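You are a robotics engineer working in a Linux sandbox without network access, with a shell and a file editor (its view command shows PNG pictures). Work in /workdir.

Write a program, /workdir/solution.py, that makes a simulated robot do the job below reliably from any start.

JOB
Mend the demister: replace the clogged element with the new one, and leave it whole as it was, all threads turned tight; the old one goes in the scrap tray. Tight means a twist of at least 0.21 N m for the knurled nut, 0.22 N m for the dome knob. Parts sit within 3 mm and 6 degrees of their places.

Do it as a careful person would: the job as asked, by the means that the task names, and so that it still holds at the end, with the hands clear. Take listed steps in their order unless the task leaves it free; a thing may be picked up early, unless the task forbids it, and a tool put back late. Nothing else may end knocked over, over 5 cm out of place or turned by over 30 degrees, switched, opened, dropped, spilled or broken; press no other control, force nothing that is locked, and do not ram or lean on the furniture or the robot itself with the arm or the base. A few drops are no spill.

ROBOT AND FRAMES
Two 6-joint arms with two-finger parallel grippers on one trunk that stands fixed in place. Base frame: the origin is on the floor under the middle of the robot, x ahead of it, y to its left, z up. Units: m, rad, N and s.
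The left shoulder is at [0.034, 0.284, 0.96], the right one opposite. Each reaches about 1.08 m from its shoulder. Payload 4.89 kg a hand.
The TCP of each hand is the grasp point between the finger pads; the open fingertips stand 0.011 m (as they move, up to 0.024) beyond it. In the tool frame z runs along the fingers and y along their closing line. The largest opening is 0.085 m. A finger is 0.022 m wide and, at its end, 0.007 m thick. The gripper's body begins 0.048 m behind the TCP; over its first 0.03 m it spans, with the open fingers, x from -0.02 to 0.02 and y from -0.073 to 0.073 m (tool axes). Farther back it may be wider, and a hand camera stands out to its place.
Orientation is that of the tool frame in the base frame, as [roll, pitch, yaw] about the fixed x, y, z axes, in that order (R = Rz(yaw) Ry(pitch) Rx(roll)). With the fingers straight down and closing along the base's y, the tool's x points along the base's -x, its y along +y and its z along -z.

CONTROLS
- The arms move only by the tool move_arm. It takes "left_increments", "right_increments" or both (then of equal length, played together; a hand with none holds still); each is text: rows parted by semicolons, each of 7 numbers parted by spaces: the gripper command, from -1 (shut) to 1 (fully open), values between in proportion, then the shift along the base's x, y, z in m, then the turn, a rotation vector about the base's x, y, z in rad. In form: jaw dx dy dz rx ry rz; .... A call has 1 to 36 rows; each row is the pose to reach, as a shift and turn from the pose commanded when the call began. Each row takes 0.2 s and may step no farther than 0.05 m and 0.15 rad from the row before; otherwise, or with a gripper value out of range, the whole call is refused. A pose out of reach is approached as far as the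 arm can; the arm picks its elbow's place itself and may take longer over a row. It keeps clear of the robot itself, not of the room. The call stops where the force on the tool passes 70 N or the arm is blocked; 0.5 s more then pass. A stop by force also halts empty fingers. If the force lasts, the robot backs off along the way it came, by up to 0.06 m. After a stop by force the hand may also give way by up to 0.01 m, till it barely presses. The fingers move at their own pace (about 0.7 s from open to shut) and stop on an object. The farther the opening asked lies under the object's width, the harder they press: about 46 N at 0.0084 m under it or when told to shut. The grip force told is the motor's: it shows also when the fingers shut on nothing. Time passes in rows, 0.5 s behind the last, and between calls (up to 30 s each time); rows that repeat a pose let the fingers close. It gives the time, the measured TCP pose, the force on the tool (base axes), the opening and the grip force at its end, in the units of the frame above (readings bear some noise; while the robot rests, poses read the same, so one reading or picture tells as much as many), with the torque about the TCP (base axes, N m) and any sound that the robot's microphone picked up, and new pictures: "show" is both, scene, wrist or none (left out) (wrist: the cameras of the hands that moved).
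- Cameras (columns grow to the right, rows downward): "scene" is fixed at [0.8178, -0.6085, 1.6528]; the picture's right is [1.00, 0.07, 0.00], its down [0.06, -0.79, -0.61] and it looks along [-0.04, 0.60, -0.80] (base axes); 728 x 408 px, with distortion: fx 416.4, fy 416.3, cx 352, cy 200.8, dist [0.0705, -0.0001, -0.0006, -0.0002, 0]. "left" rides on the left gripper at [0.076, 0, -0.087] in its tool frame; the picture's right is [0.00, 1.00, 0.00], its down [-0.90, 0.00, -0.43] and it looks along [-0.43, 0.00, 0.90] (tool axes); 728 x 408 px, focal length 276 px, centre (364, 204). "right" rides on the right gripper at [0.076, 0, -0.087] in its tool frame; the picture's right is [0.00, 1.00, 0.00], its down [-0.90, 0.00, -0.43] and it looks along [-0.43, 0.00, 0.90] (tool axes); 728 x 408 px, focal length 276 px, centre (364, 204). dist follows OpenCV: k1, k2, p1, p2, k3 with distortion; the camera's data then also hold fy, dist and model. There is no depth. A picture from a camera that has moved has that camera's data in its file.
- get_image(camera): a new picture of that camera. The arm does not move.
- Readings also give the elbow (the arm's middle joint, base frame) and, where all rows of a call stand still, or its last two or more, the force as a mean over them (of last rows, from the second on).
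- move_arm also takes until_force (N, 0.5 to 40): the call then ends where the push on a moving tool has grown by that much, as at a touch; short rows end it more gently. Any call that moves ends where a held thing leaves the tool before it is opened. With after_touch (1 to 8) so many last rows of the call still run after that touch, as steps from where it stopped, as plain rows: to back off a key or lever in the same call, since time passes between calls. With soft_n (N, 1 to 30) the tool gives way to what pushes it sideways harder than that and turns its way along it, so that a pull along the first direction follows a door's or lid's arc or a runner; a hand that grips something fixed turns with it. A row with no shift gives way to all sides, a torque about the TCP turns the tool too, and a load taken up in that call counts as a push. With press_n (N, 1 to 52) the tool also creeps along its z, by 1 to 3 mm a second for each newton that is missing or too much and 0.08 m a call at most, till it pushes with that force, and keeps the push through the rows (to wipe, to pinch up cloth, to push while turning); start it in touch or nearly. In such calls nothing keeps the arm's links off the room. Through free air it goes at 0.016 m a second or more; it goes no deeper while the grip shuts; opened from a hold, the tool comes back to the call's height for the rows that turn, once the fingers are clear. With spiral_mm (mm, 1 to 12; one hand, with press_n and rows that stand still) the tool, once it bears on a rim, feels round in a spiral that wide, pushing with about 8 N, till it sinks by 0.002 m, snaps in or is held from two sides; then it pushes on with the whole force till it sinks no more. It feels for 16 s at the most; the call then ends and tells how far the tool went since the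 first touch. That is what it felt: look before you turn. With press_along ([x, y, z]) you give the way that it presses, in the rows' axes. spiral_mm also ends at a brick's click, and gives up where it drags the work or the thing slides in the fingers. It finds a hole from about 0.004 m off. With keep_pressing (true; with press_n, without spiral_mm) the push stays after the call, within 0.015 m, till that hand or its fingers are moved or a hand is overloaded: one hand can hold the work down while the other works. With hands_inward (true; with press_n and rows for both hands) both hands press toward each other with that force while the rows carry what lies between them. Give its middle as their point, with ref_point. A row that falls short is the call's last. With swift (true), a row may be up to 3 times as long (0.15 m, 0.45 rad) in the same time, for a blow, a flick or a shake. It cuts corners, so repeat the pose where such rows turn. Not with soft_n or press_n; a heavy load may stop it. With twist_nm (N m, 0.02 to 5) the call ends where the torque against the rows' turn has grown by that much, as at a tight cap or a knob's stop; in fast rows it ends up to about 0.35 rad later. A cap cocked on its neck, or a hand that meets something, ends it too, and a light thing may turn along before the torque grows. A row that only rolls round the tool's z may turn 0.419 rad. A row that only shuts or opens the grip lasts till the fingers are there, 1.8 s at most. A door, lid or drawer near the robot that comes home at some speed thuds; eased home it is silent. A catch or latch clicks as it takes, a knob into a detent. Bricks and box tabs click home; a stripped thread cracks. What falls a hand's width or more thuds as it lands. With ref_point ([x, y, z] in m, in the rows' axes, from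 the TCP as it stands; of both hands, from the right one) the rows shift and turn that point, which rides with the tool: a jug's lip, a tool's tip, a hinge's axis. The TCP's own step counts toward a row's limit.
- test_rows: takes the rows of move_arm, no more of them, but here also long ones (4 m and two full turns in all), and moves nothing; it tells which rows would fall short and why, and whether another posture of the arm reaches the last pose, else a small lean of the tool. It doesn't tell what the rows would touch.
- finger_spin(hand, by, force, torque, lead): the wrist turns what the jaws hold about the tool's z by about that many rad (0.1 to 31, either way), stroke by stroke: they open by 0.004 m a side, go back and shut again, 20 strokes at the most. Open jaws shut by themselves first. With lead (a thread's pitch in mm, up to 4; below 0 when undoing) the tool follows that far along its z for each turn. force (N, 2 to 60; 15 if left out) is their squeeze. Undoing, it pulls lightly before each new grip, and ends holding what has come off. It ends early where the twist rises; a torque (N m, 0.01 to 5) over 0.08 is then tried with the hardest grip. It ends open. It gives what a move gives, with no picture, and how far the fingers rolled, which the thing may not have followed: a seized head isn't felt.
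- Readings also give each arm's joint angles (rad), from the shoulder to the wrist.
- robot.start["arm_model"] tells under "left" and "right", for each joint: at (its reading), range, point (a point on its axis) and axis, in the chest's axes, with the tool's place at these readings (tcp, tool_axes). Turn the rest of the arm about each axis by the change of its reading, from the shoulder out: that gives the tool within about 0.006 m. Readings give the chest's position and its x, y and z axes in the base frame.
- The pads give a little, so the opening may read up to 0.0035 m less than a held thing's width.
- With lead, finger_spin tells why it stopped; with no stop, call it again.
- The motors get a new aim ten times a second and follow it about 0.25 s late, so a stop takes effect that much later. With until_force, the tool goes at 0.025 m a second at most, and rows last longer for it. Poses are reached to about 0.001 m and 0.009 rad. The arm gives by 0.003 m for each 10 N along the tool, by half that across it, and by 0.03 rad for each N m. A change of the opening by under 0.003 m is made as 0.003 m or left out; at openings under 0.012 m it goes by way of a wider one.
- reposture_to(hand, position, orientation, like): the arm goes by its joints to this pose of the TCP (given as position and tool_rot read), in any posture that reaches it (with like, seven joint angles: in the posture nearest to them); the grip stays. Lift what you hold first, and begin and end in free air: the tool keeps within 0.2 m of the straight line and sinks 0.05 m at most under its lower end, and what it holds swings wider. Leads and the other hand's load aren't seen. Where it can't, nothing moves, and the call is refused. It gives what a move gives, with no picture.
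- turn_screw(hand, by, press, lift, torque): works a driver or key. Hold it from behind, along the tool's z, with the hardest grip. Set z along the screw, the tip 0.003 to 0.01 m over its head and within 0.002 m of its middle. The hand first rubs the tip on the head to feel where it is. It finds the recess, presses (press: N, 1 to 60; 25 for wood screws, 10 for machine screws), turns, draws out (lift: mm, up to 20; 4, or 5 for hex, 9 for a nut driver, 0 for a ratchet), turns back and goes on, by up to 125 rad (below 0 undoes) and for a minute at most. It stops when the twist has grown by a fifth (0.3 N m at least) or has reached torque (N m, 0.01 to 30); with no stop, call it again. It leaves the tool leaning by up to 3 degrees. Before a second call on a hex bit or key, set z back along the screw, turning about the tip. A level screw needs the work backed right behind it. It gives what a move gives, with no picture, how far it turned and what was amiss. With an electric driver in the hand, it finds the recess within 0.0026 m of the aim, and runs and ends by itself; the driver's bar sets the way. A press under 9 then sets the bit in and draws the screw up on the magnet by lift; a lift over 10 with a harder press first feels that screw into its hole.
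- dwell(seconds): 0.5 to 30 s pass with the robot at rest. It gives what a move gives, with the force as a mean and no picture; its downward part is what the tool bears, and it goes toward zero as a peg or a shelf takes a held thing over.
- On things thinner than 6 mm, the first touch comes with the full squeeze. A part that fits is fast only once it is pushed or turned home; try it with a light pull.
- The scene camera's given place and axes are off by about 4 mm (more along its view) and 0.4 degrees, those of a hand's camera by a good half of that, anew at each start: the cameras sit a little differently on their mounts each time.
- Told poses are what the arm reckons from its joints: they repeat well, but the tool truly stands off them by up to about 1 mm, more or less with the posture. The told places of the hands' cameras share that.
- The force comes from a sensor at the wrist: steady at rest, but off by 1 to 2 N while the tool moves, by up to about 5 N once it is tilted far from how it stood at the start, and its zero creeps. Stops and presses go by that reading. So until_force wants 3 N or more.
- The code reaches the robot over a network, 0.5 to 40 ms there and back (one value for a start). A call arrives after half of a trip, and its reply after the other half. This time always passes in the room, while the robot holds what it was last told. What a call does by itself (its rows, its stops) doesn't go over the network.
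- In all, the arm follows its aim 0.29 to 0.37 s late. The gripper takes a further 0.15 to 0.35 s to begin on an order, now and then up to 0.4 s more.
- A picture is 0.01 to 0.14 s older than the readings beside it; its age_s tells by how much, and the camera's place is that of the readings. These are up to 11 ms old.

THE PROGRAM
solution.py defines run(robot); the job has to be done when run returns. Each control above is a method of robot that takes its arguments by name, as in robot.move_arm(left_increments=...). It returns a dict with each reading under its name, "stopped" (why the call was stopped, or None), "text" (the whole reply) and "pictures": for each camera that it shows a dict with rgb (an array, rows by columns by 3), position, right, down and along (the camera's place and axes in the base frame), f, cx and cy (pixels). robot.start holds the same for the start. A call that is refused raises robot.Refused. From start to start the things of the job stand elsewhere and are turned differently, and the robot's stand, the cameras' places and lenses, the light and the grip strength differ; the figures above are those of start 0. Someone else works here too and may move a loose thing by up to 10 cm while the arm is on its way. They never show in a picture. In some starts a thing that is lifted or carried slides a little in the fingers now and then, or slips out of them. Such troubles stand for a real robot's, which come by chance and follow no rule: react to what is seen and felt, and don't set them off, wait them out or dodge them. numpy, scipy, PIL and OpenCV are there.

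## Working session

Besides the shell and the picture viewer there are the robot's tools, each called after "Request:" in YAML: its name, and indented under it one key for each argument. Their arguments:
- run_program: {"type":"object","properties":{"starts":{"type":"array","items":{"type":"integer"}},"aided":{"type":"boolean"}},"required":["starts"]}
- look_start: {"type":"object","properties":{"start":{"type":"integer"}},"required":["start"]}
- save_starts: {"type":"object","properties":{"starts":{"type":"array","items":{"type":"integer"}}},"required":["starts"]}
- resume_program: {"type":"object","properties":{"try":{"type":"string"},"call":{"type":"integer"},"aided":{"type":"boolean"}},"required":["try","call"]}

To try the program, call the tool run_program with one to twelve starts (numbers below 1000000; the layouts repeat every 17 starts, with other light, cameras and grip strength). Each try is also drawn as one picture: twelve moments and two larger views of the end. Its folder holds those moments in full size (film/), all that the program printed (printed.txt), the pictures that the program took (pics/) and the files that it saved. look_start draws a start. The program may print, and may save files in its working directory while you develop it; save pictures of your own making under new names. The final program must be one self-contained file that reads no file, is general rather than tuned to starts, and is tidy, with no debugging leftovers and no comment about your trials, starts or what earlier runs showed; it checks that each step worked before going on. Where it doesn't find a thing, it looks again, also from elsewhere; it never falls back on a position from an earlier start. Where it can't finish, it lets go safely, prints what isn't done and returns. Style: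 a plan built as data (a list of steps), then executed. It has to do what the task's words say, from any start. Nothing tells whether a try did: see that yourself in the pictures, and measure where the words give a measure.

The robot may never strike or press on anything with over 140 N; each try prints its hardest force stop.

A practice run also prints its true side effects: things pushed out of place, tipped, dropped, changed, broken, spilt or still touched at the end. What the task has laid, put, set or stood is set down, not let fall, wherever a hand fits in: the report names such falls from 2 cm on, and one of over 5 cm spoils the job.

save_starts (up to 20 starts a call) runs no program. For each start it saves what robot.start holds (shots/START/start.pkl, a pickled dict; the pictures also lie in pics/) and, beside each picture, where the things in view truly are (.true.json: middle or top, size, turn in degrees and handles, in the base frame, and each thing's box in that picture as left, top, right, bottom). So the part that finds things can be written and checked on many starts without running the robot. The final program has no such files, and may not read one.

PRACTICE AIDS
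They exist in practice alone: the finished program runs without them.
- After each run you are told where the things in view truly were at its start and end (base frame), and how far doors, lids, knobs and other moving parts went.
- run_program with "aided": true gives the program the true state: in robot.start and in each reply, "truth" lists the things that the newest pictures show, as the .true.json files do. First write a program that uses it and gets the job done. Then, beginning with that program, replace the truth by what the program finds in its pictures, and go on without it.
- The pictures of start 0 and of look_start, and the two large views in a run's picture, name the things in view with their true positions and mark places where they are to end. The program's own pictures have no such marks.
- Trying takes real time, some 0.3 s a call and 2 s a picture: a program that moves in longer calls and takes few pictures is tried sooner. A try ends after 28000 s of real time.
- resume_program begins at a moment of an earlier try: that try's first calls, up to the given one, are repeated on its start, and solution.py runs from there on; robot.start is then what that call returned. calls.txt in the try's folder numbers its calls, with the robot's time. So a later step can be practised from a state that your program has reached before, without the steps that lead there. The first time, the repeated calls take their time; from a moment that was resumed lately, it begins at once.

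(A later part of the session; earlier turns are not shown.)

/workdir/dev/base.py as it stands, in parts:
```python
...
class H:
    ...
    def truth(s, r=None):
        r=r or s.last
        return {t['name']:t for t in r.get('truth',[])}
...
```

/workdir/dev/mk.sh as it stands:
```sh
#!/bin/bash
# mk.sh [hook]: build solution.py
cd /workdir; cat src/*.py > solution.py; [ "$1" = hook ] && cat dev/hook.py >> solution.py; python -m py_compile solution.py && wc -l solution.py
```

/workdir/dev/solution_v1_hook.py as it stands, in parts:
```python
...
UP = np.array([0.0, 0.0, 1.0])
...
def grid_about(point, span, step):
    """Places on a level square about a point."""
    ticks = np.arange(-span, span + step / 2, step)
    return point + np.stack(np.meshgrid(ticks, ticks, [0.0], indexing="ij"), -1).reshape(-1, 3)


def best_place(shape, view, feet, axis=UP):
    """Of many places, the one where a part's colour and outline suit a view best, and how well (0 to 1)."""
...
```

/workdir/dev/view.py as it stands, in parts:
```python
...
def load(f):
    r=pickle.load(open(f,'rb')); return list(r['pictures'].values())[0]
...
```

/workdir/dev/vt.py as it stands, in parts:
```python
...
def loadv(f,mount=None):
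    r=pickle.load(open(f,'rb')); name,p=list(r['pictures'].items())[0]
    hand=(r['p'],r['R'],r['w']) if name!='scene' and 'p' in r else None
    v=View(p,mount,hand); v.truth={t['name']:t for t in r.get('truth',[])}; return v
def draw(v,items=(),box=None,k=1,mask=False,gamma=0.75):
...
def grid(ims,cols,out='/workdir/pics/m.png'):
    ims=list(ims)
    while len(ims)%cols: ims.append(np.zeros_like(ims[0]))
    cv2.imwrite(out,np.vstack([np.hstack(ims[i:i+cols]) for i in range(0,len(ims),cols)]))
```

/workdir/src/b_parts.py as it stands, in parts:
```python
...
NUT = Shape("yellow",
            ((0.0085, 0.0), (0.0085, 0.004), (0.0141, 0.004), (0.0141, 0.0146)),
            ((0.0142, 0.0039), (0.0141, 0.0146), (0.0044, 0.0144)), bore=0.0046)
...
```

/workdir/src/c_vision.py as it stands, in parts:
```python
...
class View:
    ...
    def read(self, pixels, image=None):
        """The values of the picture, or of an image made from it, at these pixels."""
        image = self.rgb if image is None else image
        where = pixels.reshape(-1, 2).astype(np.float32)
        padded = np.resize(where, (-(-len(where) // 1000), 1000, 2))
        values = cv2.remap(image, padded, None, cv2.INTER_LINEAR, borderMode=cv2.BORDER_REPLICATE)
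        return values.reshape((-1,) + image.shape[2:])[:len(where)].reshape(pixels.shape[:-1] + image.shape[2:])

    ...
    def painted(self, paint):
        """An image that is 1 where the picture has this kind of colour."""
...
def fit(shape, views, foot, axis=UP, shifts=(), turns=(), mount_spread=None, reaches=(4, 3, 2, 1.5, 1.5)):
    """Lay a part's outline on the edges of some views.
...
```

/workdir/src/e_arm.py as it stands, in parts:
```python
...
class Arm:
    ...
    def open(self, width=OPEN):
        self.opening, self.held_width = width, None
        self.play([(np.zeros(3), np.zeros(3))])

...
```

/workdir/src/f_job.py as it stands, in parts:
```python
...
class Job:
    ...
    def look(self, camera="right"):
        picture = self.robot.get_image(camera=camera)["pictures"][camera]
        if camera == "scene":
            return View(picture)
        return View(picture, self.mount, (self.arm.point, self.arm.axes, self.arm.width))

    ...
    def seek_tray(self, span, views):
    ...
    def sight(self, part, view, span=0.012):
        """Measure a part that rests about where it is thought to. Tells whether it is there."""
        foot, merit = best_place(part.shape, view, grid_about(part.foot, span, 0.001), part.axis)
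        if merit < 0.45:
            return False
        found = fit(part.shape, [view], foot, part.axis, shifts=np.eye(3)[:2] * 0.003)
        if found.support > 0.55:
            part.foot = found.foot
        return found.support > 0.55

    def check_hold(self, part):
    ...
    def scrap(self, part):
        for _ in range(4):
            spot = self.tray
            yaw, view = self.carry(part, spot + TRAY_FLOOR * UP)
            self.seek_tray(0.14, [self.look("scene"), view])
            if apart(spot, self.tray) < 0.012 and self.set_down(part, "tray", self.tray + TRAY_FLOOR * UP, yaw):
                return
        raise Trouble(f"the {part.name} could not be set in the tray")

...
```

```bash
cd /workdir && cat dev/hook.py dev/drops.py dev/vt.py; ls runs | tail -40
```

```text
# ======================= development hook (not part of the program)
import pickle as _pk, time as _tm, traceback as _tb, sys as _sys
np.set_printoptions(precision=4, suppress=True, linewidth=250)
_log = None
def _say(*a):
    global _log
    if _log is None: _log = open('log.txt', 'w')
    print(*a, file=_log, flush=True)
def _where():
    f = _sys._getframe(2); names = []
    while f:
        if f.f_code.co_name not in ('run', '_run', 'play', 'follow', 'call', '<module>', '_run_code', '_run_module_as_main', 'w', 'run_path', '_run_module_code'): names.append(f.f_code.co_name)
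        f = f.f_back
    return '<'.join(names[:4])
class _Spy:
    def __init__(s, r): s.r = r; s.start = r.start; s.Refused = r.Refused; s.last = r.start; s.n = 0; s.t0 = _tm.time(); s.seen = {}
    def __getattr__(s, name):
        def call(**kw):
            s.n += 1
            out = getattr(s.r, name)(**kw)
            if name == 'get_image':
                l = s.last
                d = dict(out, p=np.array(l['right_position']), R=Rotation.from_euler('xyz', l['right_tool_rot']).as_matrix(), w=l['right_gripper_width'], where=_where(), mount=getattr(_JOB[0], 'mount', None) if _JOB else None)
                _pk.dump(d, open('v%03d.pkl' % s.n, 'wb'))
                news = []
                for t in out.get('truth', []):
                    if 'centre' in t and 'foot_top_z' in t or t['name'] == 'scrap tray' and 'top' in t:
                        key = (t.get('centre', t.get('top')), t.get('tilt'), t.get('yaw'))
                        if s.seen.get((t['name'], 'top' in t)) != key: news.append('%s %s tilt %s yaw %s' % (t['name'], *key))
                        s.seen[t['name'], 'top' in t] = key
                _say('#%d PIC %s %s | %s' % (s.n, kw['camera'], _where(), '; '.join(news)))
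            else:
                s.last = out
                opts = {k: v for k, v in kw.items() if 'increments' not in k}
                extra = [x for x in out['text'].split('\n') if x and not x.startswith(('left_', 'right_', 'time_s', 'chest', 'right joints'))]
                _say('#%d t%.0f rt%.0f %s %s p%s q6 %.2f F%s Tz %.2f w %.4f g%.0f %s' % (s.n, out['time_s'], _tm.time() - s.t0, _where(), opts or '', out['right_position'], out['right_joint angles'][6], out['right_wrist_force'], out['right_torque'][2], out['right_gripper_width'], out['right_finger_force'], ' / '.join(e[:150] for e in extra)))
            return out
        return call
_JOB = []
def _wrap(name, fmt):
    f = globals()[name]
    def w(*a, **k):
        r = f(*a, **k); _say('      ', name, fmt(r, a)); return r
    globals()[name] = w
_wrap('fit', lambda r, a: 'foot %s axis %s support %.2f' % (r.foot, r.axis, r.support))
_wrap('best_place', lambda r, a: '%s %.2f' % r)
_wrap('find_tray', lambda r, a: '%s %.2f %.2f' % r)
_init = Job.__init__
def _jinit(s, r): _init(s, r); _JOB.append(s)
Job.__init__ = _jinit
_dinit = Dropped.__init__
def _dropped(s, *a):
    _dinit(s, *a); _say('!!!! DROPPED', a, _where())
    r = _JOB[0].robot; r.get_image(camera='scene'); r.get_image(camera='right')
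Dropped.__init__ = _dropped
_run = run
def _stepped(i, step):
    def w(job, *a):
        _say('==== STEP', i, step[0], 'call', job.robot.n)
        _pk.dump({k: (v if k not in ('parts', 'bench') else None) for k, v in job.__dict__.items() if k not in ('robot', 'arm', 'views')} | dict(parts={n: (p.place, p.foot, p.axis) for n, p in job.parts.items()}, bench=job.bench and job.bench.__dict__, aim=(job.arm.aim_point, job.arm.aim_axes, job.arm.opening)), open('state%02d.pkl' % i, 'wb'))
        return step[1](job, *a)
    return (step[0], w, *step[2:])
PLAN = [_stepped(i, s) for i, s in enumerate(PLAN)]
def run(robot):
    try: _run(_Spy(robot))
    except Exception:
        _say(_tb.format_exc()); raise

# ======================= drop experiment
def _drop(job, part):
    rng = np.random.default_rng(int(abs(job.cup[0] * 1e7 + job.cup[1] * 1e8)) + len(part.name) + job.robot.n)
    arm = job.arm
    spot = job.parking_spot(part)
    here = arm.pose
    pose = job.roomiest([job.holding(part, spot, yaw) for yaw in YAWS], part).at_least(arm.aim_point[2])
    pose = replace(pose, yaw=here.yaw + np.clip(wrapped(pose.yaw - here.yaw), -0.8, 0.8)) if arm.reaches(replace(pose, yaw=here.yaw)) else pose
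    if part.name == 'new element':
        pose = replace(here, point=at_height(job.cup, here.point[2]))
    elif rng.random() < 0.5:
        arm.move(pose); here, pose = pose, here
    way = arm.way(here, pose, 0.02)[:30]
    k = rng.integers(0, max(1, len(way) - 2))
    rows = [np.r_[-1 if i < k else 2 * (part.width + 0.012) / 0.085 - 1, p.point - arm.aim_point, rotvec_of(p.axes @ arm.aim_axes.T)] for i, p in enumerate(way[:k + 5])]
    arm.reading = job.robot.move_arm(right_increments='; '.join(' '.join('%.5f' % v for v in r) for r in rows))
    arm.aim_point, arm.aim_axes = arm.point, arm.axes
    arm.held_width = None
    arm.open(part.opening)
    _say('!!!! LET FALL', part.name, 'row', k, 'of', len(way), 'at', arm.point)
    part.place = 'lost'
    found = None
    name = {'dome': 'filter dome', 'new element': 'element'}.get(part.name, part.name)
    def note(out):
        nonlocal found
        for t in out['truth']:
            if t['name'] == name and 'centre' in t: found = t
    def drop_view(camera='right'):
        note(job.robot.get_image(camera=camera))
    drop_view()
    at = arm.point
    for roll in (0.0, 1.4):
        job.travel(job.vantage(at, roll)); drop_view()
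    drop_view('scene')
    _say('!!!! LANDED', part.name, found, 'cup', job.cup, 'off', found and apart(np.array(found['centre']), job.cup))
    if found and found['centre'][2] > 0.7:
        c = at_height(np.array(found['centre']), job.cup[2] + CLOSED.height + 0.042)
        if apart(c, job.cup) < 0.002: 
            part.place = 'demister'; part.foot = job.cup + (part.seat + THREAD_TURNS * part.pitch) * UP
            job.take(part); return _drop(job, part)
        if arm.reaches(arm.upright(c, 0.0)) and job.bench.lookup(job.bench.tall_gap, c) > 0.04:
            for roll in (2.1, 0.0, -2.1):
                job.travel(arm.upright(c, roll)); drop_view()
        if found['tilt'] < 3 and abs(found['foot_top_z'][0] - 0.74) < 0.002:
            part.place, part.foot, part.axis = 'bench', at_height(c, 0.74), UP
        else:
            part.place, part.foot, part.axis = 'bench', at_height(c, 0.74), UP
            if apart(c, job.cup) < 0.06: raise Trouble('in the way')
PLAN = PLAN[:4] + [_stepped(4 + i, (n, Job.transfer, n, _drop)) for i, n in enumerate(["dome knob", "dome", "knurled nut", "clamp plate", "clogged element", "new element"])]
import sys,pickle,glob,json,os,time
import numpy as np, cv2
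np.set_printoptions(precision=4,suppress=True,linewidth=200)
for f in sorted(glob.glob('/workdir/src/*.py')): exec(compile(open(f).read(),f,'exec'))
def loadv(f,mount=None):
    r=pickle.load(open(f,'rb')); name,p=list(r['pictures'].items())[0]
    hand=(r['p'],r['R'],r['w']) if name!='scene' and 'p' in r else None
    v=View(p,mount,hand); v.truth={t['name']:t for t in r.get('truth',[])}; return v
def draw(v,items=(),box=None,k=1,mask=False,gamma=0.75):
    l,t,r,b=box or (0,0,728,408)
    im=v.picture['rgb'][:,:,::-1].copy()
    im=(255*(im/255.)**gamma).astype(np.uint8)
    if mask: im[v.blocked,2]=np.clip(im[v.blocked,2].astype(int)+70,0,255)
    im=cv2.resize(im[t:b,l:r],None,fx=k,fy=k,interpolation=cv2.INTER_CUBIC)
    for shape,foot,axis in items:
        for p in (outline(shape,np.array(foot),np.array(axis),v)[1]+0.5-[l,t])*k: cv2.circle(im,(int(p[0]),int(p[1])),1 if k>2 else 0,(0,255,0),-1)
    return im
def grid(ims,cols,out='/workdir/pics/m.png'):
    ims=list(ims)
    while len(ims)%cols: ims.append(np.zeros_like(ims[0]))
    cv2.imwrite(out,np.vstack([np.hstack(ims[i:i+cols]) for i in range(0,len(ims),cols)]))
006_start25
006_start26
006_start27
006_start28
006_start30
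007_start2
008_start2
009_start2
010_start2
011_start2
012_start34
012_start36
012_start38
012_start45
013_start2
014_start36
015_start51
015_start52
015_start54
015_start55
015_start56
015_start57
015_start58
015_start59
015_start60
015_start63
015_start64
015_start65
016_start68
016_start69
016_start70
016_start71
016_start72
016_start73
016_start74
016_start76
016_start77
016_start78
016_start83
016_start84
```

```bash
cd /workdir && grep -h "!!!!" runs/016_*/log.txt | cut -c1-260 | head -120
```

```text
!!!! LET FALL dome knob row 3 of 8 at [ 0.7631 -0.0853  0.9274]
!!!! LANDED dome knob {'name': 'dome knob', 'centre': [0.461, 0.319, 0.01], 'size': [0.036, 0.036, 0.021], 'yaw': -175.0, 'tilt': 0, 'foot_top_z': [0.0, 0.021]} cup [ 0.763  -0.0852  0.7673] off 0.5045577745840486
!!!! LET FALL dome row 4 of 9 at [ 0.7626 -0.0851  1.0055]
!!!! LANDED dome {'name': 'filter dome', 'centre': [0.576, -0.077, 0.79], 'size': [0.084, 0.084, 0.1], 'yaw': 153.0, 'tilt': 137, 'foot_top_z': [0.721, 0.859]} cup [ 0.763  -0.0852  0.7673] off 0.1872209234428428
!!!! LET FALL knurled nut row 0 of 7 at [ 0.7357 -0.0566  0.9274]
!!!! LANDED knurled nut {'name': 'knurled nut', 'centre': [0.68, 0.003, 0.747], 'size': [0.029, 0.029, 0.015], 'yaw': -140.0, 'tilt': 0, 'foot_top_z': [0.74, 0.755]} cup [ 0.7634 -0.0852  0.7673] off 0.12143851068854954
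!!!! LET FALL clamp plate row 0 of 7 at [ 0.7355 -0.179   0.9287]
!!!! LANDED clamp plate {'name': 'clamp plate', 'centre': [0.482, -0.307, 0.007], 'size': [0.05, 0.05, 0.014], 'yaw': -13.0, 'tilt': 0, 'foot_top_z': [0.0, 0.014]} cup [ 0.7634 -0.0852  0.7673] off 0.35831248891061906
!!!! LET FALL clogged element row 4 of 7 at [ 0.7622 -0.0852  0.9366]
!!!! LANDED clogged element {'name': 'clogged element', 'centre': [0.135, -0.479, 0.026], 'size': [0.052, 0.052, 0.044], 'yaw': 19.0, 'tilt': 90, 'foot_top_z': [-0.01, 0.062]} cup [ 0.7634 -0.0852  0.7673] off 0.7416109327023283
!!!! LET FALL new element row 2 of 6 at [ 0.7639 -0.0858  0.9363]
!!!! LANDED new element {'name': 'element', 'centre': [0.926, -0.071, 0.762], 'size': [0.052, 0.052, 0.044], 'yaw': 135.0, 'tilt': 180, 'foot_top_z': [0.74, 0.784]} cup [ 0.7634 -0.0852  0.7673] off 0.16318321938530975
!!!! LET FALL dome knob row 1 of 8 at [ 0.6316 -0.1461  0.9278]
!!!! LANDED dome knob {'name': 'dome knob', 'centre': [0.599, -0.842, 0.018], 'size': [0.036, 0.036, 0.021], 'yaw': -46.0, 'tilt': 90, 'foot_top_z': [-0.006, 0.042]} cup [ 0.7275 -0.1914  0.7676] off 0.6632203901005547
!!!! LET FALL dome row 4 of 9 at [ 0.7286 -0.1929  1.0057]
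!!!! LANDED dome {'name': 'filter dome', 'centre': [0.686, -0.086, 0.784], 'size': [0.084, 0.084, 0.1], 'yaw': 60.0, 'tilt': 97, 'foot_top_z': [0.729, 0.839]} cup [ 0.7275 -0.1914  0.7676] off 0.11323906618598052
!!!! LET FALL knurled nut row 4 of 7 at [ 0.7275 -0.1912  0.927 ]
!!!! LANDED knurled nut {'name': 'knurled nut', 'centre': [0.696, -0.168, 0.789], 'size': [0.029, 0.029, 0.015], 'yaw': 140.0, 'tilt': 91, 'foot_top_z': [0.772, 0.806]} cup [ 0.728  -0.1913  0.7676] off 0.03957847380137647
!!!! LET FALL dome knob row 5 of 8 at [0.668  0.0207 0.9271]
!!!! LANDED dome knob {'name': 'dome knob', 'centre': [0.687, -0.001, 0.75], 'size': [0.036, 0.036, 0.021], 'yaw': -143.0, 'tilt': 0, 'foot_top_z': [0.74, 0.761]} cup [ 0.7627 -0.0848  0.7668] off 0.112942999146268
!!!! LET FALL dome row 6 of 10 at [ 0.7615 -0.0856  1.0054]
!!!! LANDED dome {'name': 'filter dome', 'centre': [0.494, -0.047, 0.781], 'size': [0.084, 0.084, 0.1], 'yaw': 87.0, 'tilt': 90, 'foot_top_z': [0.732, 0.831]} cup [ 0.7627 -0.0848  0.7668] off 0.2713324255326549
!!!! LET FALL knurled nut row 4 of 7 at [ 0.7631 -0.0851  0.927 ]
!!!! LANDED knurled nut {'name': 'knurled nut', 'centre': [0.573, -0.004, 0.747], 'size': [0.029, 0.029, 0.015], 'yaw': -80.0, 'tilt': 180, 'foot_top_z': [0.74, 0.755]} cup [ 0.7627 -0.0846  0.7668] off 0.2060939274260945
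!!!! LET FALL clamp plate row 4 of 8 at [ 0.7632 -0.0857  0.9283]
!!!! LANDED clamp plate {'name': 'clamp plate', 'centre': [0.549, -0.096, 0.747], 'size': [0.05, 0.05, 0.014], 'yaw': -101.0, 'tilt': 0, 'foot_top_z': [0.74, 0.754]} cup [ 0.7627 -0.0846  0.7668] off 0.21397629910960383
!!!! LET FALL clogged element row 22 of 30 at [ 0.7892 -0.1719  0.9352]
!!!! LANDED clogged element {'name': 'clogged element', 'centre': [0.845, -0.186, 0.762], 'size': [0.052, 0.052, 0.044], 'yaw': 112.0, 'tilt': 0, 'foot_top_z': [0.74, 0.784]} cup [ 0.7627 -0.0846  0.7668] off 0.13060097479583932
!!!! LET FALL new element row 2 of 7 at [ 0.7634 -0.0841  0.9365]
!!!! LANDED new element {'name': 'element', 'centre': [0.772, -0.216, 0.766], 'size': [0.052, 0.052, 0.044], 'yaw': -15.0, 'tilt': 90, 'foot_top_z': [0.735, 0.797]} cup [ 0.7627 -0.0846  0.7668] off 0.1317156076125623
!!!! LET FALL dome knob row 5 of 8 at [ 0.7641 -0.0846  0.9292]
!!!! LANDED dome knob {'name': 'dome knob', 'centre': [0.697, -0.03, 0.753], 'size': [0.036, 0.036, 0.021], 'yaw': -139.0, 'tilt': 168, 'foot_top_z': [0.738, 0.769]} cup [ 0.764  -0.0845  0.7686] off 0.08635866972046845
!!!! LET FALL dome row 5 of 9 at [ 0.7636 -0.084   1.0067]
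!!!! LANDED dome {'name': 'filter dome', 'centre': [0.159, 0.133, 0.096], 'size': [0.084, 0.084, 0.1], 'yaw': -44.0, 'tilt': 0, 'foot_top_z': [0.046, 0.146]} cup [ 0.764  -0.0845  0.7686] off 0.6428782001273984
!!!! LET FALL knurled nut row 1 of 7 at [ 0.7448 -0.0874  0.928 ]
!!!! LANDED knurled nut {'name': 'knurled nut', 'centre': [0.674, -0.105, 0.747], 'size': [0.029, 0.029, 0.015], 'yaw': -37.0, 'tilt': 180, 'foot_top_z': [0.74, 0.755]} cup [ 0.7641 -0.0847  0.7686] off 0.09234977839827171
!!!! LET FALL clamp plate row 0 of 9 at [ 0.6746 -0.0675  0.9303]
!!!! LANDED clamp plate {'name': 'clamp plate', 'centre': [0.675, -0.006, 0.747], 'size': [0.05, 0.05, 0.014], 'yaw': 47.0, 'tilt': 180, 'foot_top_z': [0.74, 0.754]} cup [ 0.7641 -0.0847  0.7686] off 0.11884533065060848
!!!! LET FALL clogged element row 4 of 10 at [ 0.597  -0.0399  0.9377]
!!!! LANDED clogged element {'name': 'clogged element', 'centre': [0.679, -0.054, 0.762], 'size': [0.052, 0.052, 0.044], 'yaw': -59.0, 'tilt': 0, 'foot_top_z': [0.74, 0.784]} cup [ 0.7641 -0.0847  0.7686] off 0.09044111391577143
!!!! LET FALL new element row 2 of 7 at [ 0.764  -0.0846  0.9376]
!!!! LANDED new element {'name': 'element', 'centre': [0.798, -0.198, 0.766], 'size': [0.052, 0.052, 0.044], 'yaw': 30.0, 'tilt': 90, 'foot_top_z': [0.732, 0.8]} cup [ 0.7641 -0.0847  0.7686] off 0.11830003482402118
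!!!! LET FALL dome knob row 3 of 8 at [ 0.6487 -0.0697  0.9284]
!!!! LANDED dome knob {'name': 'dome knob', 'centre': [0.54, -0.169, 0.018], 'size': [0.036, 0.036, 0.021], 'yaw': 41.0, 'tilt': 90, 'foot_top_z': [-0.007, 0.043]} cup [ 0.7631 -0.1548  0.7685] off 0.22359211375400354
!!!! LET FALL dome row 2 of 9 at [ 0.6383 -0.116   1.0064]
!!!! LANDED dome {'name': 'filter dome', 'centre': [0.846, -0.486, 0.042], 'size': [0.084, 0.084, 0.1], 'yaw': 16.0, 'tilt': 90, 'foot_top_z': [-0.017, 0.101]} cup [ 0.7631 -0.1548  0.7685] off 0.3413592111950792
!!!! LET FALL knurled nut row 2 of 7 at [ 0.7635 -0.1547  0.9284]
!!!! LANDED knurled nut {'name': 'knurled nut', 'centre': [0.495, -0.067, 0.747], 'size': [0.029, 0.029, 0.015], 'yaw': -173.0, 'tilt': 0, 'foot_top_z': [0.74, 0.755]} cup [ 0.7633 -0.1549  0.7685] off 0.28238648796668003
!!!! LET FALL clamp plate row 1 of 8 at [ 0.6698 -0.0954  0.93  ]
!!!! LANDED clamp plate {'name': 'clamp plate', 'centre': [0.58, -0.04, 0.747], 'size': [0.05, 0.05, 0.014], 'yaw': 121.0, 'tilt': 180, 'foot_top_z': [0.74, 0.754]} cup [ 0.7633 -0.1549  0.7685] off 0.21638959943759226
!!!! LET FALL clogged element row 5 of 8 at [ 0.694  -0.0147  0.9375]
!!!! LANDED clogged element {'name': 'clogged element', 'centre': [0.695, -0.029, 0.762], 'size': [0.052, 0.052, 0.044], 'yaw': -8.0, 'tilt': 0, 'foot_top_z': [0.74, 0.784]} cup [ 0.7633 -0.1549  0.7685] off 0.14327686934395162
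!!!! LET FALL new element row 1 of 8 at [ 0.7333 -0.1741  0.9371]
!!!! LANDED new element {'name': 'element', 'centre': [0.706, -0.213, 0.762], 'size': [0.052, 0.052, 0.044], 'yaw': 3.0, 'tilt': 0, 'foot_top_z': [0.74, 0.784]} cup [ 0.7633 -0.1549  0.7685] off 0.08162100242344011
!!!! LET FALL dome knob row 3 of 8 at [ 0.6381 -0.021   0.9273]
!!!! LANDED dome knob {'name': 'dome knob', 'centre': [0.633, 0.01, 0.751], 'size': [0.036, 0.036, 0.021], 'yaw': -88.0, 'tilt': 180, 'foot_top_z': [0.74, 0.761]} cup [ 0.7637 -0.0845  0.7675] off 0.16128347718757194
!!!! LET FALL dome row 4 of 9 at [ 0.763  -0.0845  1.0059]
!!!! LANDED dome {'name': 'filter dome', 'centre': [0.147, -0.921, 0.05], 'size': [0.084, 0.084, 0.1], 'yaw': -130.0, 'tilt': 137, 'foot_top_z': [-0.027, 0.127]} cup [ 0.7637 -0.0845  0.7675] off 1.0391997861442615
!!!! LET FALL knurled nut row 4 of 7 at [ 0.7632 -0.0844  0.9273]
!!!! LANDED knurled nut {'name': 'knurled nut', 'centre': [2.018, -2.412, 0.015], 'size': [0.029, 0.029, 0.015], 'yaw': 168.0, 'tilt': 90, 'foot_top_z': [-0.006, 0.035]} cup [ 0.7636 -0.0845  0.7675] off 2.643969190254058
!!!! LET FALL clamp plate row 0 of 8 at [ 0.7738 -0.1382  0.9293]
!!!! LANDED clamp plate {'name': 'clamp plate', 'centre': [0.793, -0.226, 0.747], 'size': [0.05, 0.05, 0.014], 'yaw': -60.0, 'tilt': 0, 'foot_top_z': [0.74, 0.754]} cup [ 0.7636 -0.0845  0.7675] off 0.14447819678843307
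!!!! LET FALL clogged element row 6 of 9 at [ 0.5918 -0.0647  0.9363]
!!!! LANDED clogged element {'name': 'clogged element', 'centre': [0.634, -0.078, 0.762], 'size': [0.052, 0.052, 0.044], 'yaw': -41.0, 'tilt': 0, 'foot_top_z': [0.74, 0.784]} cup [ 0.7636 -0.0845  0.7675] off 0.1297614600302906
!!!! LET FALL new element row 1 of 6 at [ 0.7639 -0.084   0.9367]
!!!! LANDED new element {'name': 'element', 'centre': [0.69, -0.138, 0.762], 'size': [0.052, 0.052, 0.044], 'yaw': -33.0, 'tilt': 0, 'foot_top_z': [0.74, 0.784]} cup [ 0.7636 -0.0845  0.7675] off 0.0909603874535097
!!!! LET FALL dome knob row 0 of 8 at [ 0.6631 -0.0601  0.9278]
!!!! LANDED dome knob {'name': 'dome knob', 'centre': [0.652, -0.038, 0.75], 'size': [0.036, 0.036, 0.021], 'yaw': -148.0, 'tilt': 0, 'foot_top_z': [0.74, 0.761]} cup [ 0.7287 -0.1199  0.7676] off 0.11216219034334861
!!!! LET FALL dome row 1 of 9 at [ 0.7457 -0.1747  1.0057]
!!!! LANDED dome {'name': 'filter dome', 'centre': [0.77, -0.251, 0.79], 'size': [0.084, 0.084, 0.1], 'yaw': -58.0, 'tilt': 0, 'foot_top_z': [0.74, 0.84]} cup [ 0.7287 -0.1199  0.7676] off 0.13749105322670524
!!!! LET FALL knurled nut row 1 of 7 at [ 0.6128 -0.0983  0.9277]
!!!! LANDED knurled nut {'name': 'knurled nut', 'centre': [0.527, 0.401, 0.007], 'size': [0.029, 0.029, 0.015], 'yaw': -137.0, 'tilt': 180, 'foot_top_z': [0.0, 0.015]} cup [ 0.7285 -0.1202  0.7676] off 0.5587512311917848
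!!!! LET FALL clamp plate row 3 of 8 at [ 0.7298 -0.1194  0.9289]
!!!! LANDED clamp plate {'name': 'clamp plate', 'centre': [0.626, -0.117, 0.747], 'size': [0.05, 0.05, 0.014], 'yaw': -50.0, 'tilt': 0, 'foot_top_z': [0.74, 0.754]} cup [ 0.7285 -0.1202  0.7676] off 0.10250785014755129
!!!! LET FALL clogged element row 7 of 10 at [0.6736 0.0551 0.9362]
!!!! LANDED clogged element {'name': 'clogged element', 'centre': [0.688, 0.012, 0.762], 'size': [0.052, 0.052, 0.044], 'yaw': -35.0, 'tilt': 0, 'foot_top_z': [0.74, 0.784]} cup [ 0.7285 -0.1202  0.7676] off 0.1382230064551363
!!!! LET FALL new element row 2 of 6 at [ 0.7284 -0.1206  0.9367]
!!!! LANDED new element {'name': 'element', 'centre': [0.642, -0.231, 0.762], 'size': [0.052, 0.052, 0.044], 'yaw': 125.0, 'tilt': 180, 'foot_top_z': [0.74, 0.784]} cup [ 0.7285 -0.1202  0.7676] off 0.14056533260804063
!!!! LET FALL dome knob row 5 of 8 at [ 0.6591 -0.0358  0.9284]
!!!! LANDED dome knob {'name': 'dome knob', 'centre': [0.686, -0.038, 0.75], 'size': [0.036, 0.036, 0.021], 'yaw': 168.0, 'tilt': 0, 'foot_top_z': [0.74, 0.761]} cup [ 0.7994 -0.0496  0.7679] off 0.11403522912983584
!!!! LET FALL dome row 4 of 8 at [ 0.7981 -0.0495  1.0054]
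!!!! LANDED dome {'name': 'filter dome', 'centre': [0.609, 0.113, 0.042], 'size': [0.084, 0.084, 0.1], 'yaw': 46.0, 'tilt': 90, 'foot_top_z': [-0.002, 0.086]} cup [ 0.7994 -0.0496  0.7679] off 0.2504239392231567
!!!! LET FALL knurled nut row 5 of 8 at [ 0.7985 -0.0495  0.9274]
!!!! LANDED knurled nut {'name': 'knurled nut', 'centre': [0.782, -0.16, 0.747], 'size': [0.029, 0.029, 0.015], 'yaw': 136.0, 'tilt': 180, 'foot_top_z': [0.74, 0.755]} cup [ 0.7992 -0.0498  0.7679] off 0.11155422796766275
!!!! LET FALL clamp plate row 4 of 9 at [ 0.7988 -0.0492  0.9288]
!!!! LANDED clamp plate {'name': 'clamp plate', 'centre': [0.265, -0.046, 0.007], 'size': [0.05, 0.05, 0.014], 'yaw': 11.0, 'tilt': 0, 'foot_top_z': [0.0, 0.014]} cup [ 0.7992 -0.0498  0.7679] off 0.534239926454539
!!!! LET FALL clogged element row 0 of 9 at [ 0.7369 -0.0043  0.9375]
!!!! LANDED clogged element {'name': 'clogged element', 'centre': [0.692, 0.044, 0.762], 'size': [0.052, 0.052, 0.044], 'yaw': -30.0, 'tilt': 0, 'foot_top_z': [0.74, 0.784]} cup [ 0.7992 -0.0498  0.7679] off 0.1424533064351042
!!!! LET FALL new element row 1 of 7 at [ 0.7845 -0.0616  0.9362]
!!!! LANDED new element {'name': 'element', 'centre': [0.74, -0.111, 0.762], 'size': [0.052, 0.052, 0.044], 'yaw': 47.0, 'tilt': 0, 'foot_top_z': [0.74, 0.784]} cup [ 0.7992 -0.0498  0.7679] off 0.08517742924146102
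!!!! LET FALL dome knob row 1 of 8 at [ 0.6931 -0.0766  0.9272]
!!!! LANDED dome knob {'name': 'dome knob', 'centre': [0.684, -0.103, 0.75], 'size': [0.036, 0.036, 0.021], 'yaw': -79.0, 'tilt': 0, 'foot_top_z': [0.74, 0.761]} cup [ 0.7642 -0.1554  0.7676] off 0.095782516563109
!!!! LET FALL dome row 4 of 9 at [ 0.7643 -0.155   1.0063]
!!!! LANDED dome {'name': 'filter dome', 'centre': [-0.048, -0.299, 0.042], 'size': [0.084, 0.084, 0.1], 'yaw': -89.0, 'tilt': 90, 'foot_top_z': [-0.001, 0.086]} cup [ 0.7642 -0.1554  0.7676] off 0.8248161362405237
!!!! DROPPED ('it slipped out of the fingers',) feel<take<transfer
!!!! LET FALL knurled nut row 3 of 8 at [ 0.7636 -0.1554  0.9278]
!!!! LANDED knurled nut {'name': 'knurled nut', 'centre': [0.499, -0.352, 0.007], 'size': [0.029, 0.029, 0.015], 'yaw': -177.0, 'tilt': 0, 'foot_top_z': [0.0, 0.015]} cup [ 0.7638 -0.1554  0.7676] off 0.32984688171636
!!!! LET FALL clamp plate row 0 of 8 at [ 0.7235 -0.0642  0.9286]
!!!! LANDED clamp plate {'name': 'clamp plate', 'centre': [0.721, 0.007, 0.747], 'size': [0.05, 0.05, 0.014], 'yaw': -75.0, 'tilt': 180, 'foot_top_z': [0.74, 0.754]} cup [ 0.7638 -0.1554  0.7676] off 0.16790728996677787
!!!! LET FALL clogged element row 0 of 10 at [ 0.6756 -0.1333  0.9369]
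!!!! LANDED clogged element {'name': 'clogged element', 'centre': [0.583, -0.111, 0.762], 'size': [0.052, 0.052, 0.044], 'yaw': -7.0, 'tilt': 0, 'foot_top_z': [0.74, 0.784]} cup [ 0.7638 -0.1554  0.7676] off 0.18618116541805566
!!!! LET FALL new element row 6 of 9 at [ 0.7641 -0.1558  0.9369]
!!!! LANDED new element {'name': 'element', 'centre': [0.817, -0.271, 0.762], 'size': [0.052, 0.052, 0.044], 'yaw': 157.0, 'tilt': 180, 'foot_top_z': [0.74, 0.784]} cup [ 0.7638 -0.1554  0.7676] off 0.12728607696419109
!!!! LET FALL dome knob row 2 of 8 at [ 0.7165 -0.0454  0.9279]
!!!! LANDED dome knob {'name': 'dome knob', 'centre': [-0.265, 0.597, 0.01], 'size': [0.036, 0.036, 0.021], 'yaw': 111.0, 'tilt': 0, 'foot_top_z': [0.0, 0.021]} cup [ 0.8347 -0.085   0.7679] off 1.2940553938429813
!!!! LET FALL dome row 6 of 9 at [ 0.8348 -0.084   1.0061]
!!!! LANDED dome {'name': 'filter dome', 'centre': [0.104, 0.877, 0.042], 'size': [0.084, 0.084, 0.1], 'yaw': -160.0, 'tilt': 90, 'foot_top_z': [-0.006, 0.09]} cup [ 0.8347 -0.085   0.7679] off 1.2080898703058496
!!!! LET FALL knurled nut row 0 of 7 at [ 0.7949 -0.0762  0.9278]
!!!! LANDED knurled nut {'name': 'knurled nut', 'centre': [0.703, -0.056, 0.747], 'size': [0.029, 0.029, 0.015], 'yaw': 177.0, 'tilt': 0, 'foot_top_z': [0.74, 0.755]} cup [ 0.8342 -0.0851  0.7679] off 0.13440361981347274
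!!!! LET FALL clamp plate row 0 of 9 at [ 0.7791 -0.0339  0.9295]
!!!! LANDED clamp plate {'name': 'clamp plate', 'centre': [0.714, 0.025, 0.747], 'size': [0.05, 0.05, 0.014], 'yaw': -37.0, 'tilt': 0, 'foot_top_z': [0.74, 0.754]} cup [ 0.8342 -0.0851  0.7679] off 0.163003062637491
!!!! LET FALL clogged element row 7 of 11 at [ 0.6308 -0.0298  0.937 ]
!!!! LANDED clogged element {'name': 'clogged element', 'centre': [0.681, 0.005, 0.766], 'size': [0.052, 0.052, 0.044], 'yaw': 18.0, 'tilt': 90, 'foot_top_z': [0.73, 0.802]} cup [ 0.8342 -0.0851  0.7679] off 0.17773707220971552
!!!! LET FALL new element row 1 of 11 at [ 0.8317 -0.1783  0.9369]
!!!! LANDED new element {'name': 'element', 'centre': [0.84, -0.253, 0.762], 'size': [0.052, 0.052, 0.044], 'yaw': 116.0, 'tilt': 0, 'foot_top_z': [0.74, 0.784]} cup [ 0.8342 -0.0851  0.7679] off 0.16802215055651376
!!!! LET FALL dome knob row 4 of 8 at [ 0.6536 -0.0708  0.9283]
!!!! LANDED dome knob {'name': 'dome knob', 'centre': [0.699, 0.114, 0.751], 'size': [0.036, 0.036, 0.021], 'yaw': 133.0, 'tilt': 180, 'foot_top_z': [0.74, 0.761]} cup [ 0.7279 -0.1915  0.768 ] off 0.3068278963409145
!!!! LET FALL dome row 0 of 9 at [ 0.7129 -0.0933  1.0058]
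!!!! LANDED dome {'name': 'filter dome', 'centre': [0.727, -0.191, 0.824], 'size': [0.084, 0.084, 0.1], 'yaw': -37.0, 'tilt': 3, 'foot_top_z': [0.771, 0.877]} cup [ 0.7279 -0.1915  0.768 ] off 0.0010038859097030474
!!!! LET FALL dome knob row 5 of 8 at [ 0.7982 -0.0502  0.9269]
```

```bash
cd /workdir && cat > dev/t14.py <<'E'
exec(open('/workdir/dev/vt.py').read())
f='runs/015_start58/v087.pkl'
r=pickle.load(open(f,'rb')); v=loadv(f,r['mount'])
t=v.truth['knurled nut']; foot=np.array([*t['centre'][:2],t['foot_top_z'][0]])
print(foot,best_place(NUT,v,grid_about(foot,0.012,0.001)))
F=fit(NUT,[v],foot,UP,shifts=np.eye(3)[:2]*0.003); print(F)
im=draw(v,[(NUT,F.foot,UP)]); m=(v.painted('yellow')*255).astype(np.uint8)
grid([im,cv2.cvtColor(m,cv2.COLOR_GRAY2BGR)],2)
E
python dev/t14.py; sed -n '/==== STEP 4/,/==== STEP 6/p' runs/015_start55/log.txt | cut -c1-210 | sed -n '1,12p;40,75p'
```

```text
[ 0.799 -0.12   0.826] (array([ 0.8  , -0.121,  0.826]), 0.6898512600965165)
Fit(foot=array([ 0.7998, -0.1207,  0.826 ]), axis=array([0., 0., 1.]), mount=array([ 0.0009, -0.0007,  0.0001,  0.0003, -0.001 ,  0.0023]), support=0.8095238095238095)
==== STEP 4 unscrew the dome knob call 15
#16 t31 rt58 move<travel<reach_for<take  p[0.7517, -0.1619, 0.94] q6 0.02 F[0.4, -0.2, 0.0] Tz -0.02 w 0.0525 g0 
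#17 t34 rt64 move<travel<reach_for<take  p[0.7638, -0.1564, 0.9457] q6 -1.33 F[-0.1, 0.4, 0.3] Tz -0.02 w 0.0525 g0 
#18 PIC right look<reach_for<take<transfer | 
       best_place [ 0.7639 -0.1571  0.8685] 0.71
       fit foot [ 0.7637 -0.1564  0.8685] axis [0. 0. 1.] support 0.76
#19 t37 rt69 feel<reach_for<take<transfer {'until_force': 5.0} p[0.7644, -0.1564, 0.8963] q6 -1.33 F[0.0, 0.0, 0.6] Tz 0.01 w 0.0525 g0 
#20 PIC right look<reach_for<take<transfer | 
       best_place [ 0.7639 -0.1561  0.8685] 0.75
       fit foot [ 0.7638 -0.1565  0.8685] axis [0. 0. 1.] support 0.83
#21 t39 rt75 open<shut<grasp<take  p[0.7641, -0.1564, 0.8963] q6 -1.33 F[0.6, 0.4, 0.5] Tz 0.02 w 0.0352 g43 
#22 t43 rt91 roll<stroke<unscrew<take  p[0.7651, -0.1554, 0.8965] q6 -2.90 F[4.8, 2.2, -3.4] Tz -0.04 w 0.0352 g43 
#50 t112 rt251 roll<regrip<unscrew<take  p[0.7643, -0.1555, 0.9009] q6 2.90 F[0.2, -0.1, -0.2] Tz -0.02 w 0.0455 g0 
#51 t114 rt255 open<shut<grasp<regrip  p[0.7643, -0.1553, 0.901] q6 2.90 F[-0.2, 0.8, 0.1] Tz -0.01 w 0.0359 g44 
#52 t118 rt264 roll<stroke<unscrew<take  p[0.7642, -0.1558, 0.9022] q6 -2.90 F[0.7, 0.3, -5.0] Tz -0.02 w 0.0359 g44 
#53 t120 rt267 open<regrip<unscrew<take  p[0.7642, -0.1558, 0.9022] q6 -2.90 F[0.6, 0.0, 0.1] Tz 0.00 w 0.0455 g0 
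#54 t121 rt270 move<regrip<unscrew<take  p[0.7642, -0.1558, 0.9022] q6 -2.90 F[0.7, 0.1, -0.1] Tz 0.00 w 0.0455 g0 
#55 t124 rt275 roll<regrip<unscrew<take  p[0.7639, -0.1559, 0.9014] q6 2.90 F[0.6, -0.1, 0.1] Tz -0.01 w 0.0455 g0 
#56 t127 rt279 open<shut<grasp<regrip  p[0.7639, -0.1557, 0.9016] q6 2.90 F[0.1, 0.6, 0.6] Tz 0.00 w 0.0359 g44 
#57 t131 rt287 roll<stroke<unscrew<take  p[0.7641, -0.1556, 0.9049] q6 -2.90 F[0.6, 0.1, 0.1] Tz 0.00 w 0.0359 g44 
#58 t132 rt290 feel<take<transfer {'until_force': 15.0} p[0.7637, -0.1557, 0.9284] q6 -2.90 F[0.4, -0.1, -0.3] Tz -0.01 w 0.0359 g44 
#59 PIC right look<check_hold<take<transfer | dome knob [0.764, -0.156, 0.911] tilt 0 yaw -149.0
       fit foot [ 0.7637 -0.1563  0.9004] axis [0.001  0.0031 1.    ] support 0.84
       fit foot [ 0.7638 -0.1563  0.9004] axis [-0.0082  0.0037  1.    ] support 0.84
#60 t135 rt296 move<travel<carry<park  p[0.63, -0.1106, 0.929] q6 -1.81 F[0.6, -0.3, 0.3] Tz 0.00 w 0.0359 g44 
#61 PIC right look<check_hold<carry<park | dome knob [0.63, -0.111, 0.911] tilt 0 yaw 154.0
       fit foot [ 0.6296 -0.1115  0.9006] axis [0.0048 0.0021 1.    ] support 0.85
       fit foot [ 0.6296 -0.1117  0.9007] axis [0.0015 0.0078 1.    ] support 0.86
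#62 t138 rt303 move<set_down<park<transfer  p[0.6292, -0.1107, 0.7934] q6 -1.81 F[0.6, 0.1, 0.0] Tz 0.02 w 0.0359 g44 
#63 PIC right look<check_hold<set_down<park | dome knob [0.629, -0.111, 0.776] tilt 0 yaw 154.0
       fit foot [ 0.629  -0.1118  0.7652] axis [0.0009 0.0024 1.    ] support 0.86
       fit foot [ 0.6291 -0.1119  0.7652] axis [-0.0025  0.0083  1.    ] support 0.84
#64 t140 rt308 feel<set_down<park<transfer {'until_force': 4.0} p[0.629, -0.1097, 0.7678] q6 -1.80 F[0.4, 0.1, 0.9] Tz 0.01 w 0.0359 g44 stopped in row 7 (right hand): the force on the tool changed by as much a
#65 t141 rt310 open<release<set_down<park  p[0.629, -0.1097, 0.7678] q6 -1.80 F[0.3, 0.0, 0.2] Tz 0.01 w 0.0529 g0 
#66 t142 rt312 move<release<set_down<park  p[0.629, -0.1098, 0.8177] q6 -1.80 F[0.4, 0.2, 0.1] Tz -0.02 w 0.0529 g0 
#67 PIC right look<release<set_down<park | dome knob [0.629, -0.111, 0.75] tilt 0 yaw 154.0
       best_place [ 0.6289 -0.1111  0.7405] 0.76
       fit foot [ 0.6293 -0.111   0.7405] axis [0. 0. 1.] support 0.77
==== STEP 5 lift the dome off call 67
#68 t145 rt315 move<travel<reach_for<take  p[0.7642, -0.1564, 0.924] q6 -1.79 F[0.2, 0.1, 0.4] Tz 0.02 w 0.0570 g0 
#69 PIC right look<reach_for<take<transfer | 
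       best_place [ 0.7639 -0.1561  0.7685] 0.81
       fit foot [ 0.7639 -0.1562  0.7685] axis [0. 0. 1.] support 0.81
#70 t148 rt319 feel<reach_for<take<transfer {'until_force': 5.0} p[0.7642, -0.1563, 0.8744] q6 -1.79 F[0.4, -0.1, 0.4] Tz 0.01 w 0.0570 g0 
#71 PIC right look<reach_for<take<transfer | 
       best_place [ 0.7639 -0.1562  0.7685] 0.73
       fit foot [ 0.764  -0.1566  0.7685] axis [0. 0. 1.] support 0.75
#72 t150 rt324 open<shut<grasp<take  p[0.7641, -0.1563, 0.8744] q6 -1.79 F[0.4, -0.2, 0.4] Tz 0.00 w 0.0396 g44 
```

View /workdir/pics/m.png

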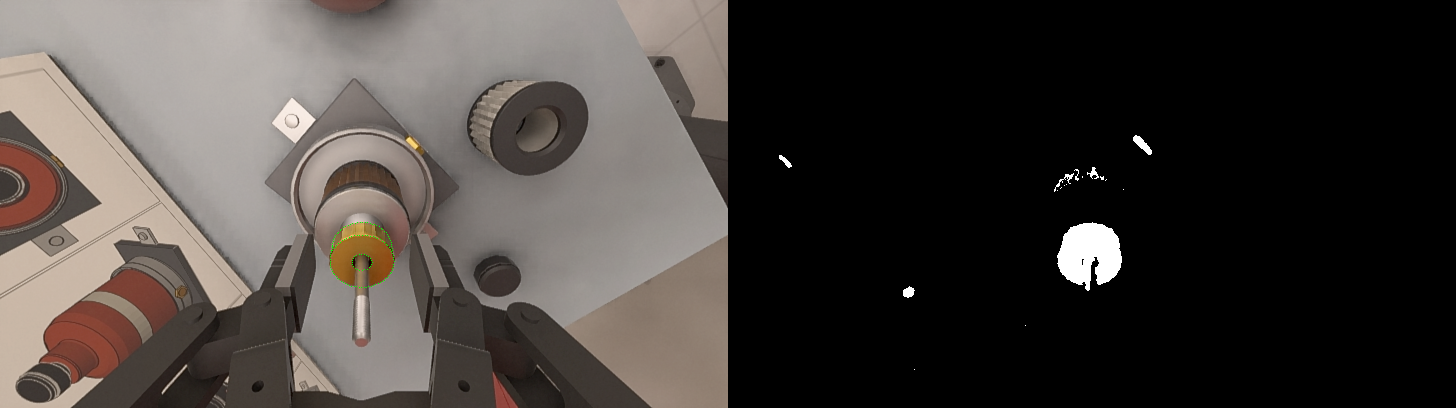

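```bash
cd /workdir && cp -r src dev/src_v2 && python - <<'E'
import re
p='src/f_job.py'; s=open(p).read()
def rep(a,b):
    global s
    assert s.count(a)==1,(s.count(a),a)
    s=s.replace(a,b)
rep('''        if merit < 0.45:
            return False
        found = fit(part.shape, [view], foot, part.axis, shifts=np.eye(3)[:2] * 0.003)
        if found.support > 0.55:
            part.foot = found.foot
        return found.support > 0.55
''','''        guess, needed = (foot, 0.55) if merit > 0.45 else (part.foot, 0.7)
        found = fit(part.shape, [view], guess, part.axis, shifts=np.eye(3)[:2] * 0.003)
        if found.support > needed:
            part.foot = found.foot
        return found.support > needed
''')
rep('''            self.seek_tray(0.14, [self.look("scene"), view])
''','''            self.seek_tray(0.14, [view])
''')
open(p,'w').write(s)
E
grep -h -A6 "carry<scrap" runs/015_*/log.txt | grep -E "find_tray" | head -30; grep -h "find_tray" runs/015_*/log.txt | awk '{print $NF}' | tr '\n' ' '
```

```text
       find_tray [ 0.8675 -0.2303  0.7401] 0.52 0.88
       find_tray [ 0.9491 -0.3317  0.7392] 0.39 0.85
       find_tray [ 0.9193 -0.3653  0.7394] 0.92 0.87
       find_tray [ 0.8599 -0.3101  0.7405] 0.52 0.91
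       find_tray [ 0.8599 -0.3101  0.7405] 0.52 0.92
       find_tray [ 0.9998 -0.2295  0.7386] 0.52 0.90
       find_tray [ 0.923  -0.3573  0.7402] 1.31 0.86
       find_tray [ 0.957  -0.1685  0.7404] 0.00 0.76
       find_tray [ 0.9666 -0.3843  0.7398] 1.05 0.89
       find_tray [ 1.0239 -0.2922  0.7405] 0.39 0.86
       find_tray [ 1.0219 -0.2922  0.7405] 0.39 0.86
       find_tray [ 0.932  -0.2481  0.7396] 1.31 0.82
       find_tray [ 1.0148 -0.2972  0.7399] 1.44 0.85
0.94 0.88 0.95 0.85 0.95 0.87 0.93 0.91 0.92 0.93 0.90 0.97 0.86 0.94 0.92 0.76 0.97 0.89 0.94 0.86 0.86 0.97 0.82 0.98 0.85 
```

```bash
cd /workdir && cat > dev/t15.py <<'E'
exec(open('/workdir/dev/vt.py').read())
ims=[]
for d in sorted(glob.glob('runs/015_*')):
    for f in sorted(glob.glob(d+'/v*.pkl')):
        r=pickle.load(open(f,'rb'))
        if 'carry<scrap' in r['where']:
            v=loadv(f,r['mount']); ims.append(cv2.resize(draw(v,mask=False),None,fx=0.5,fy=0.5,interpolation=cv2.INTER_AREA)); break
grid(ims,4)
E
python dev/t15.py
```

```text
(no output)
```

View /workdir/pics/m.png

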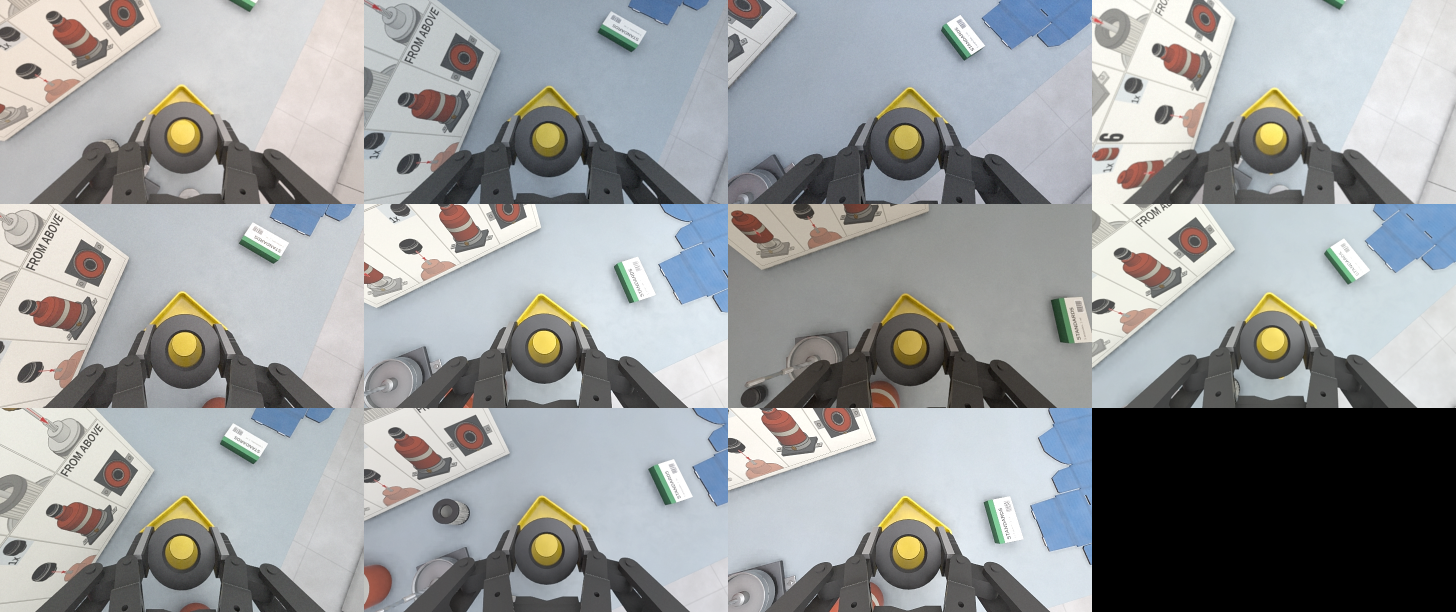

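```bash
cd /workdir && sed -i 's/self.seek_tray(0.14, \[view\])/self.seek_tray(0.14, [self.look("scene"), view])/' src/f_job.py && dev/mk.sh hook
```

```text
1206 solution.py
```

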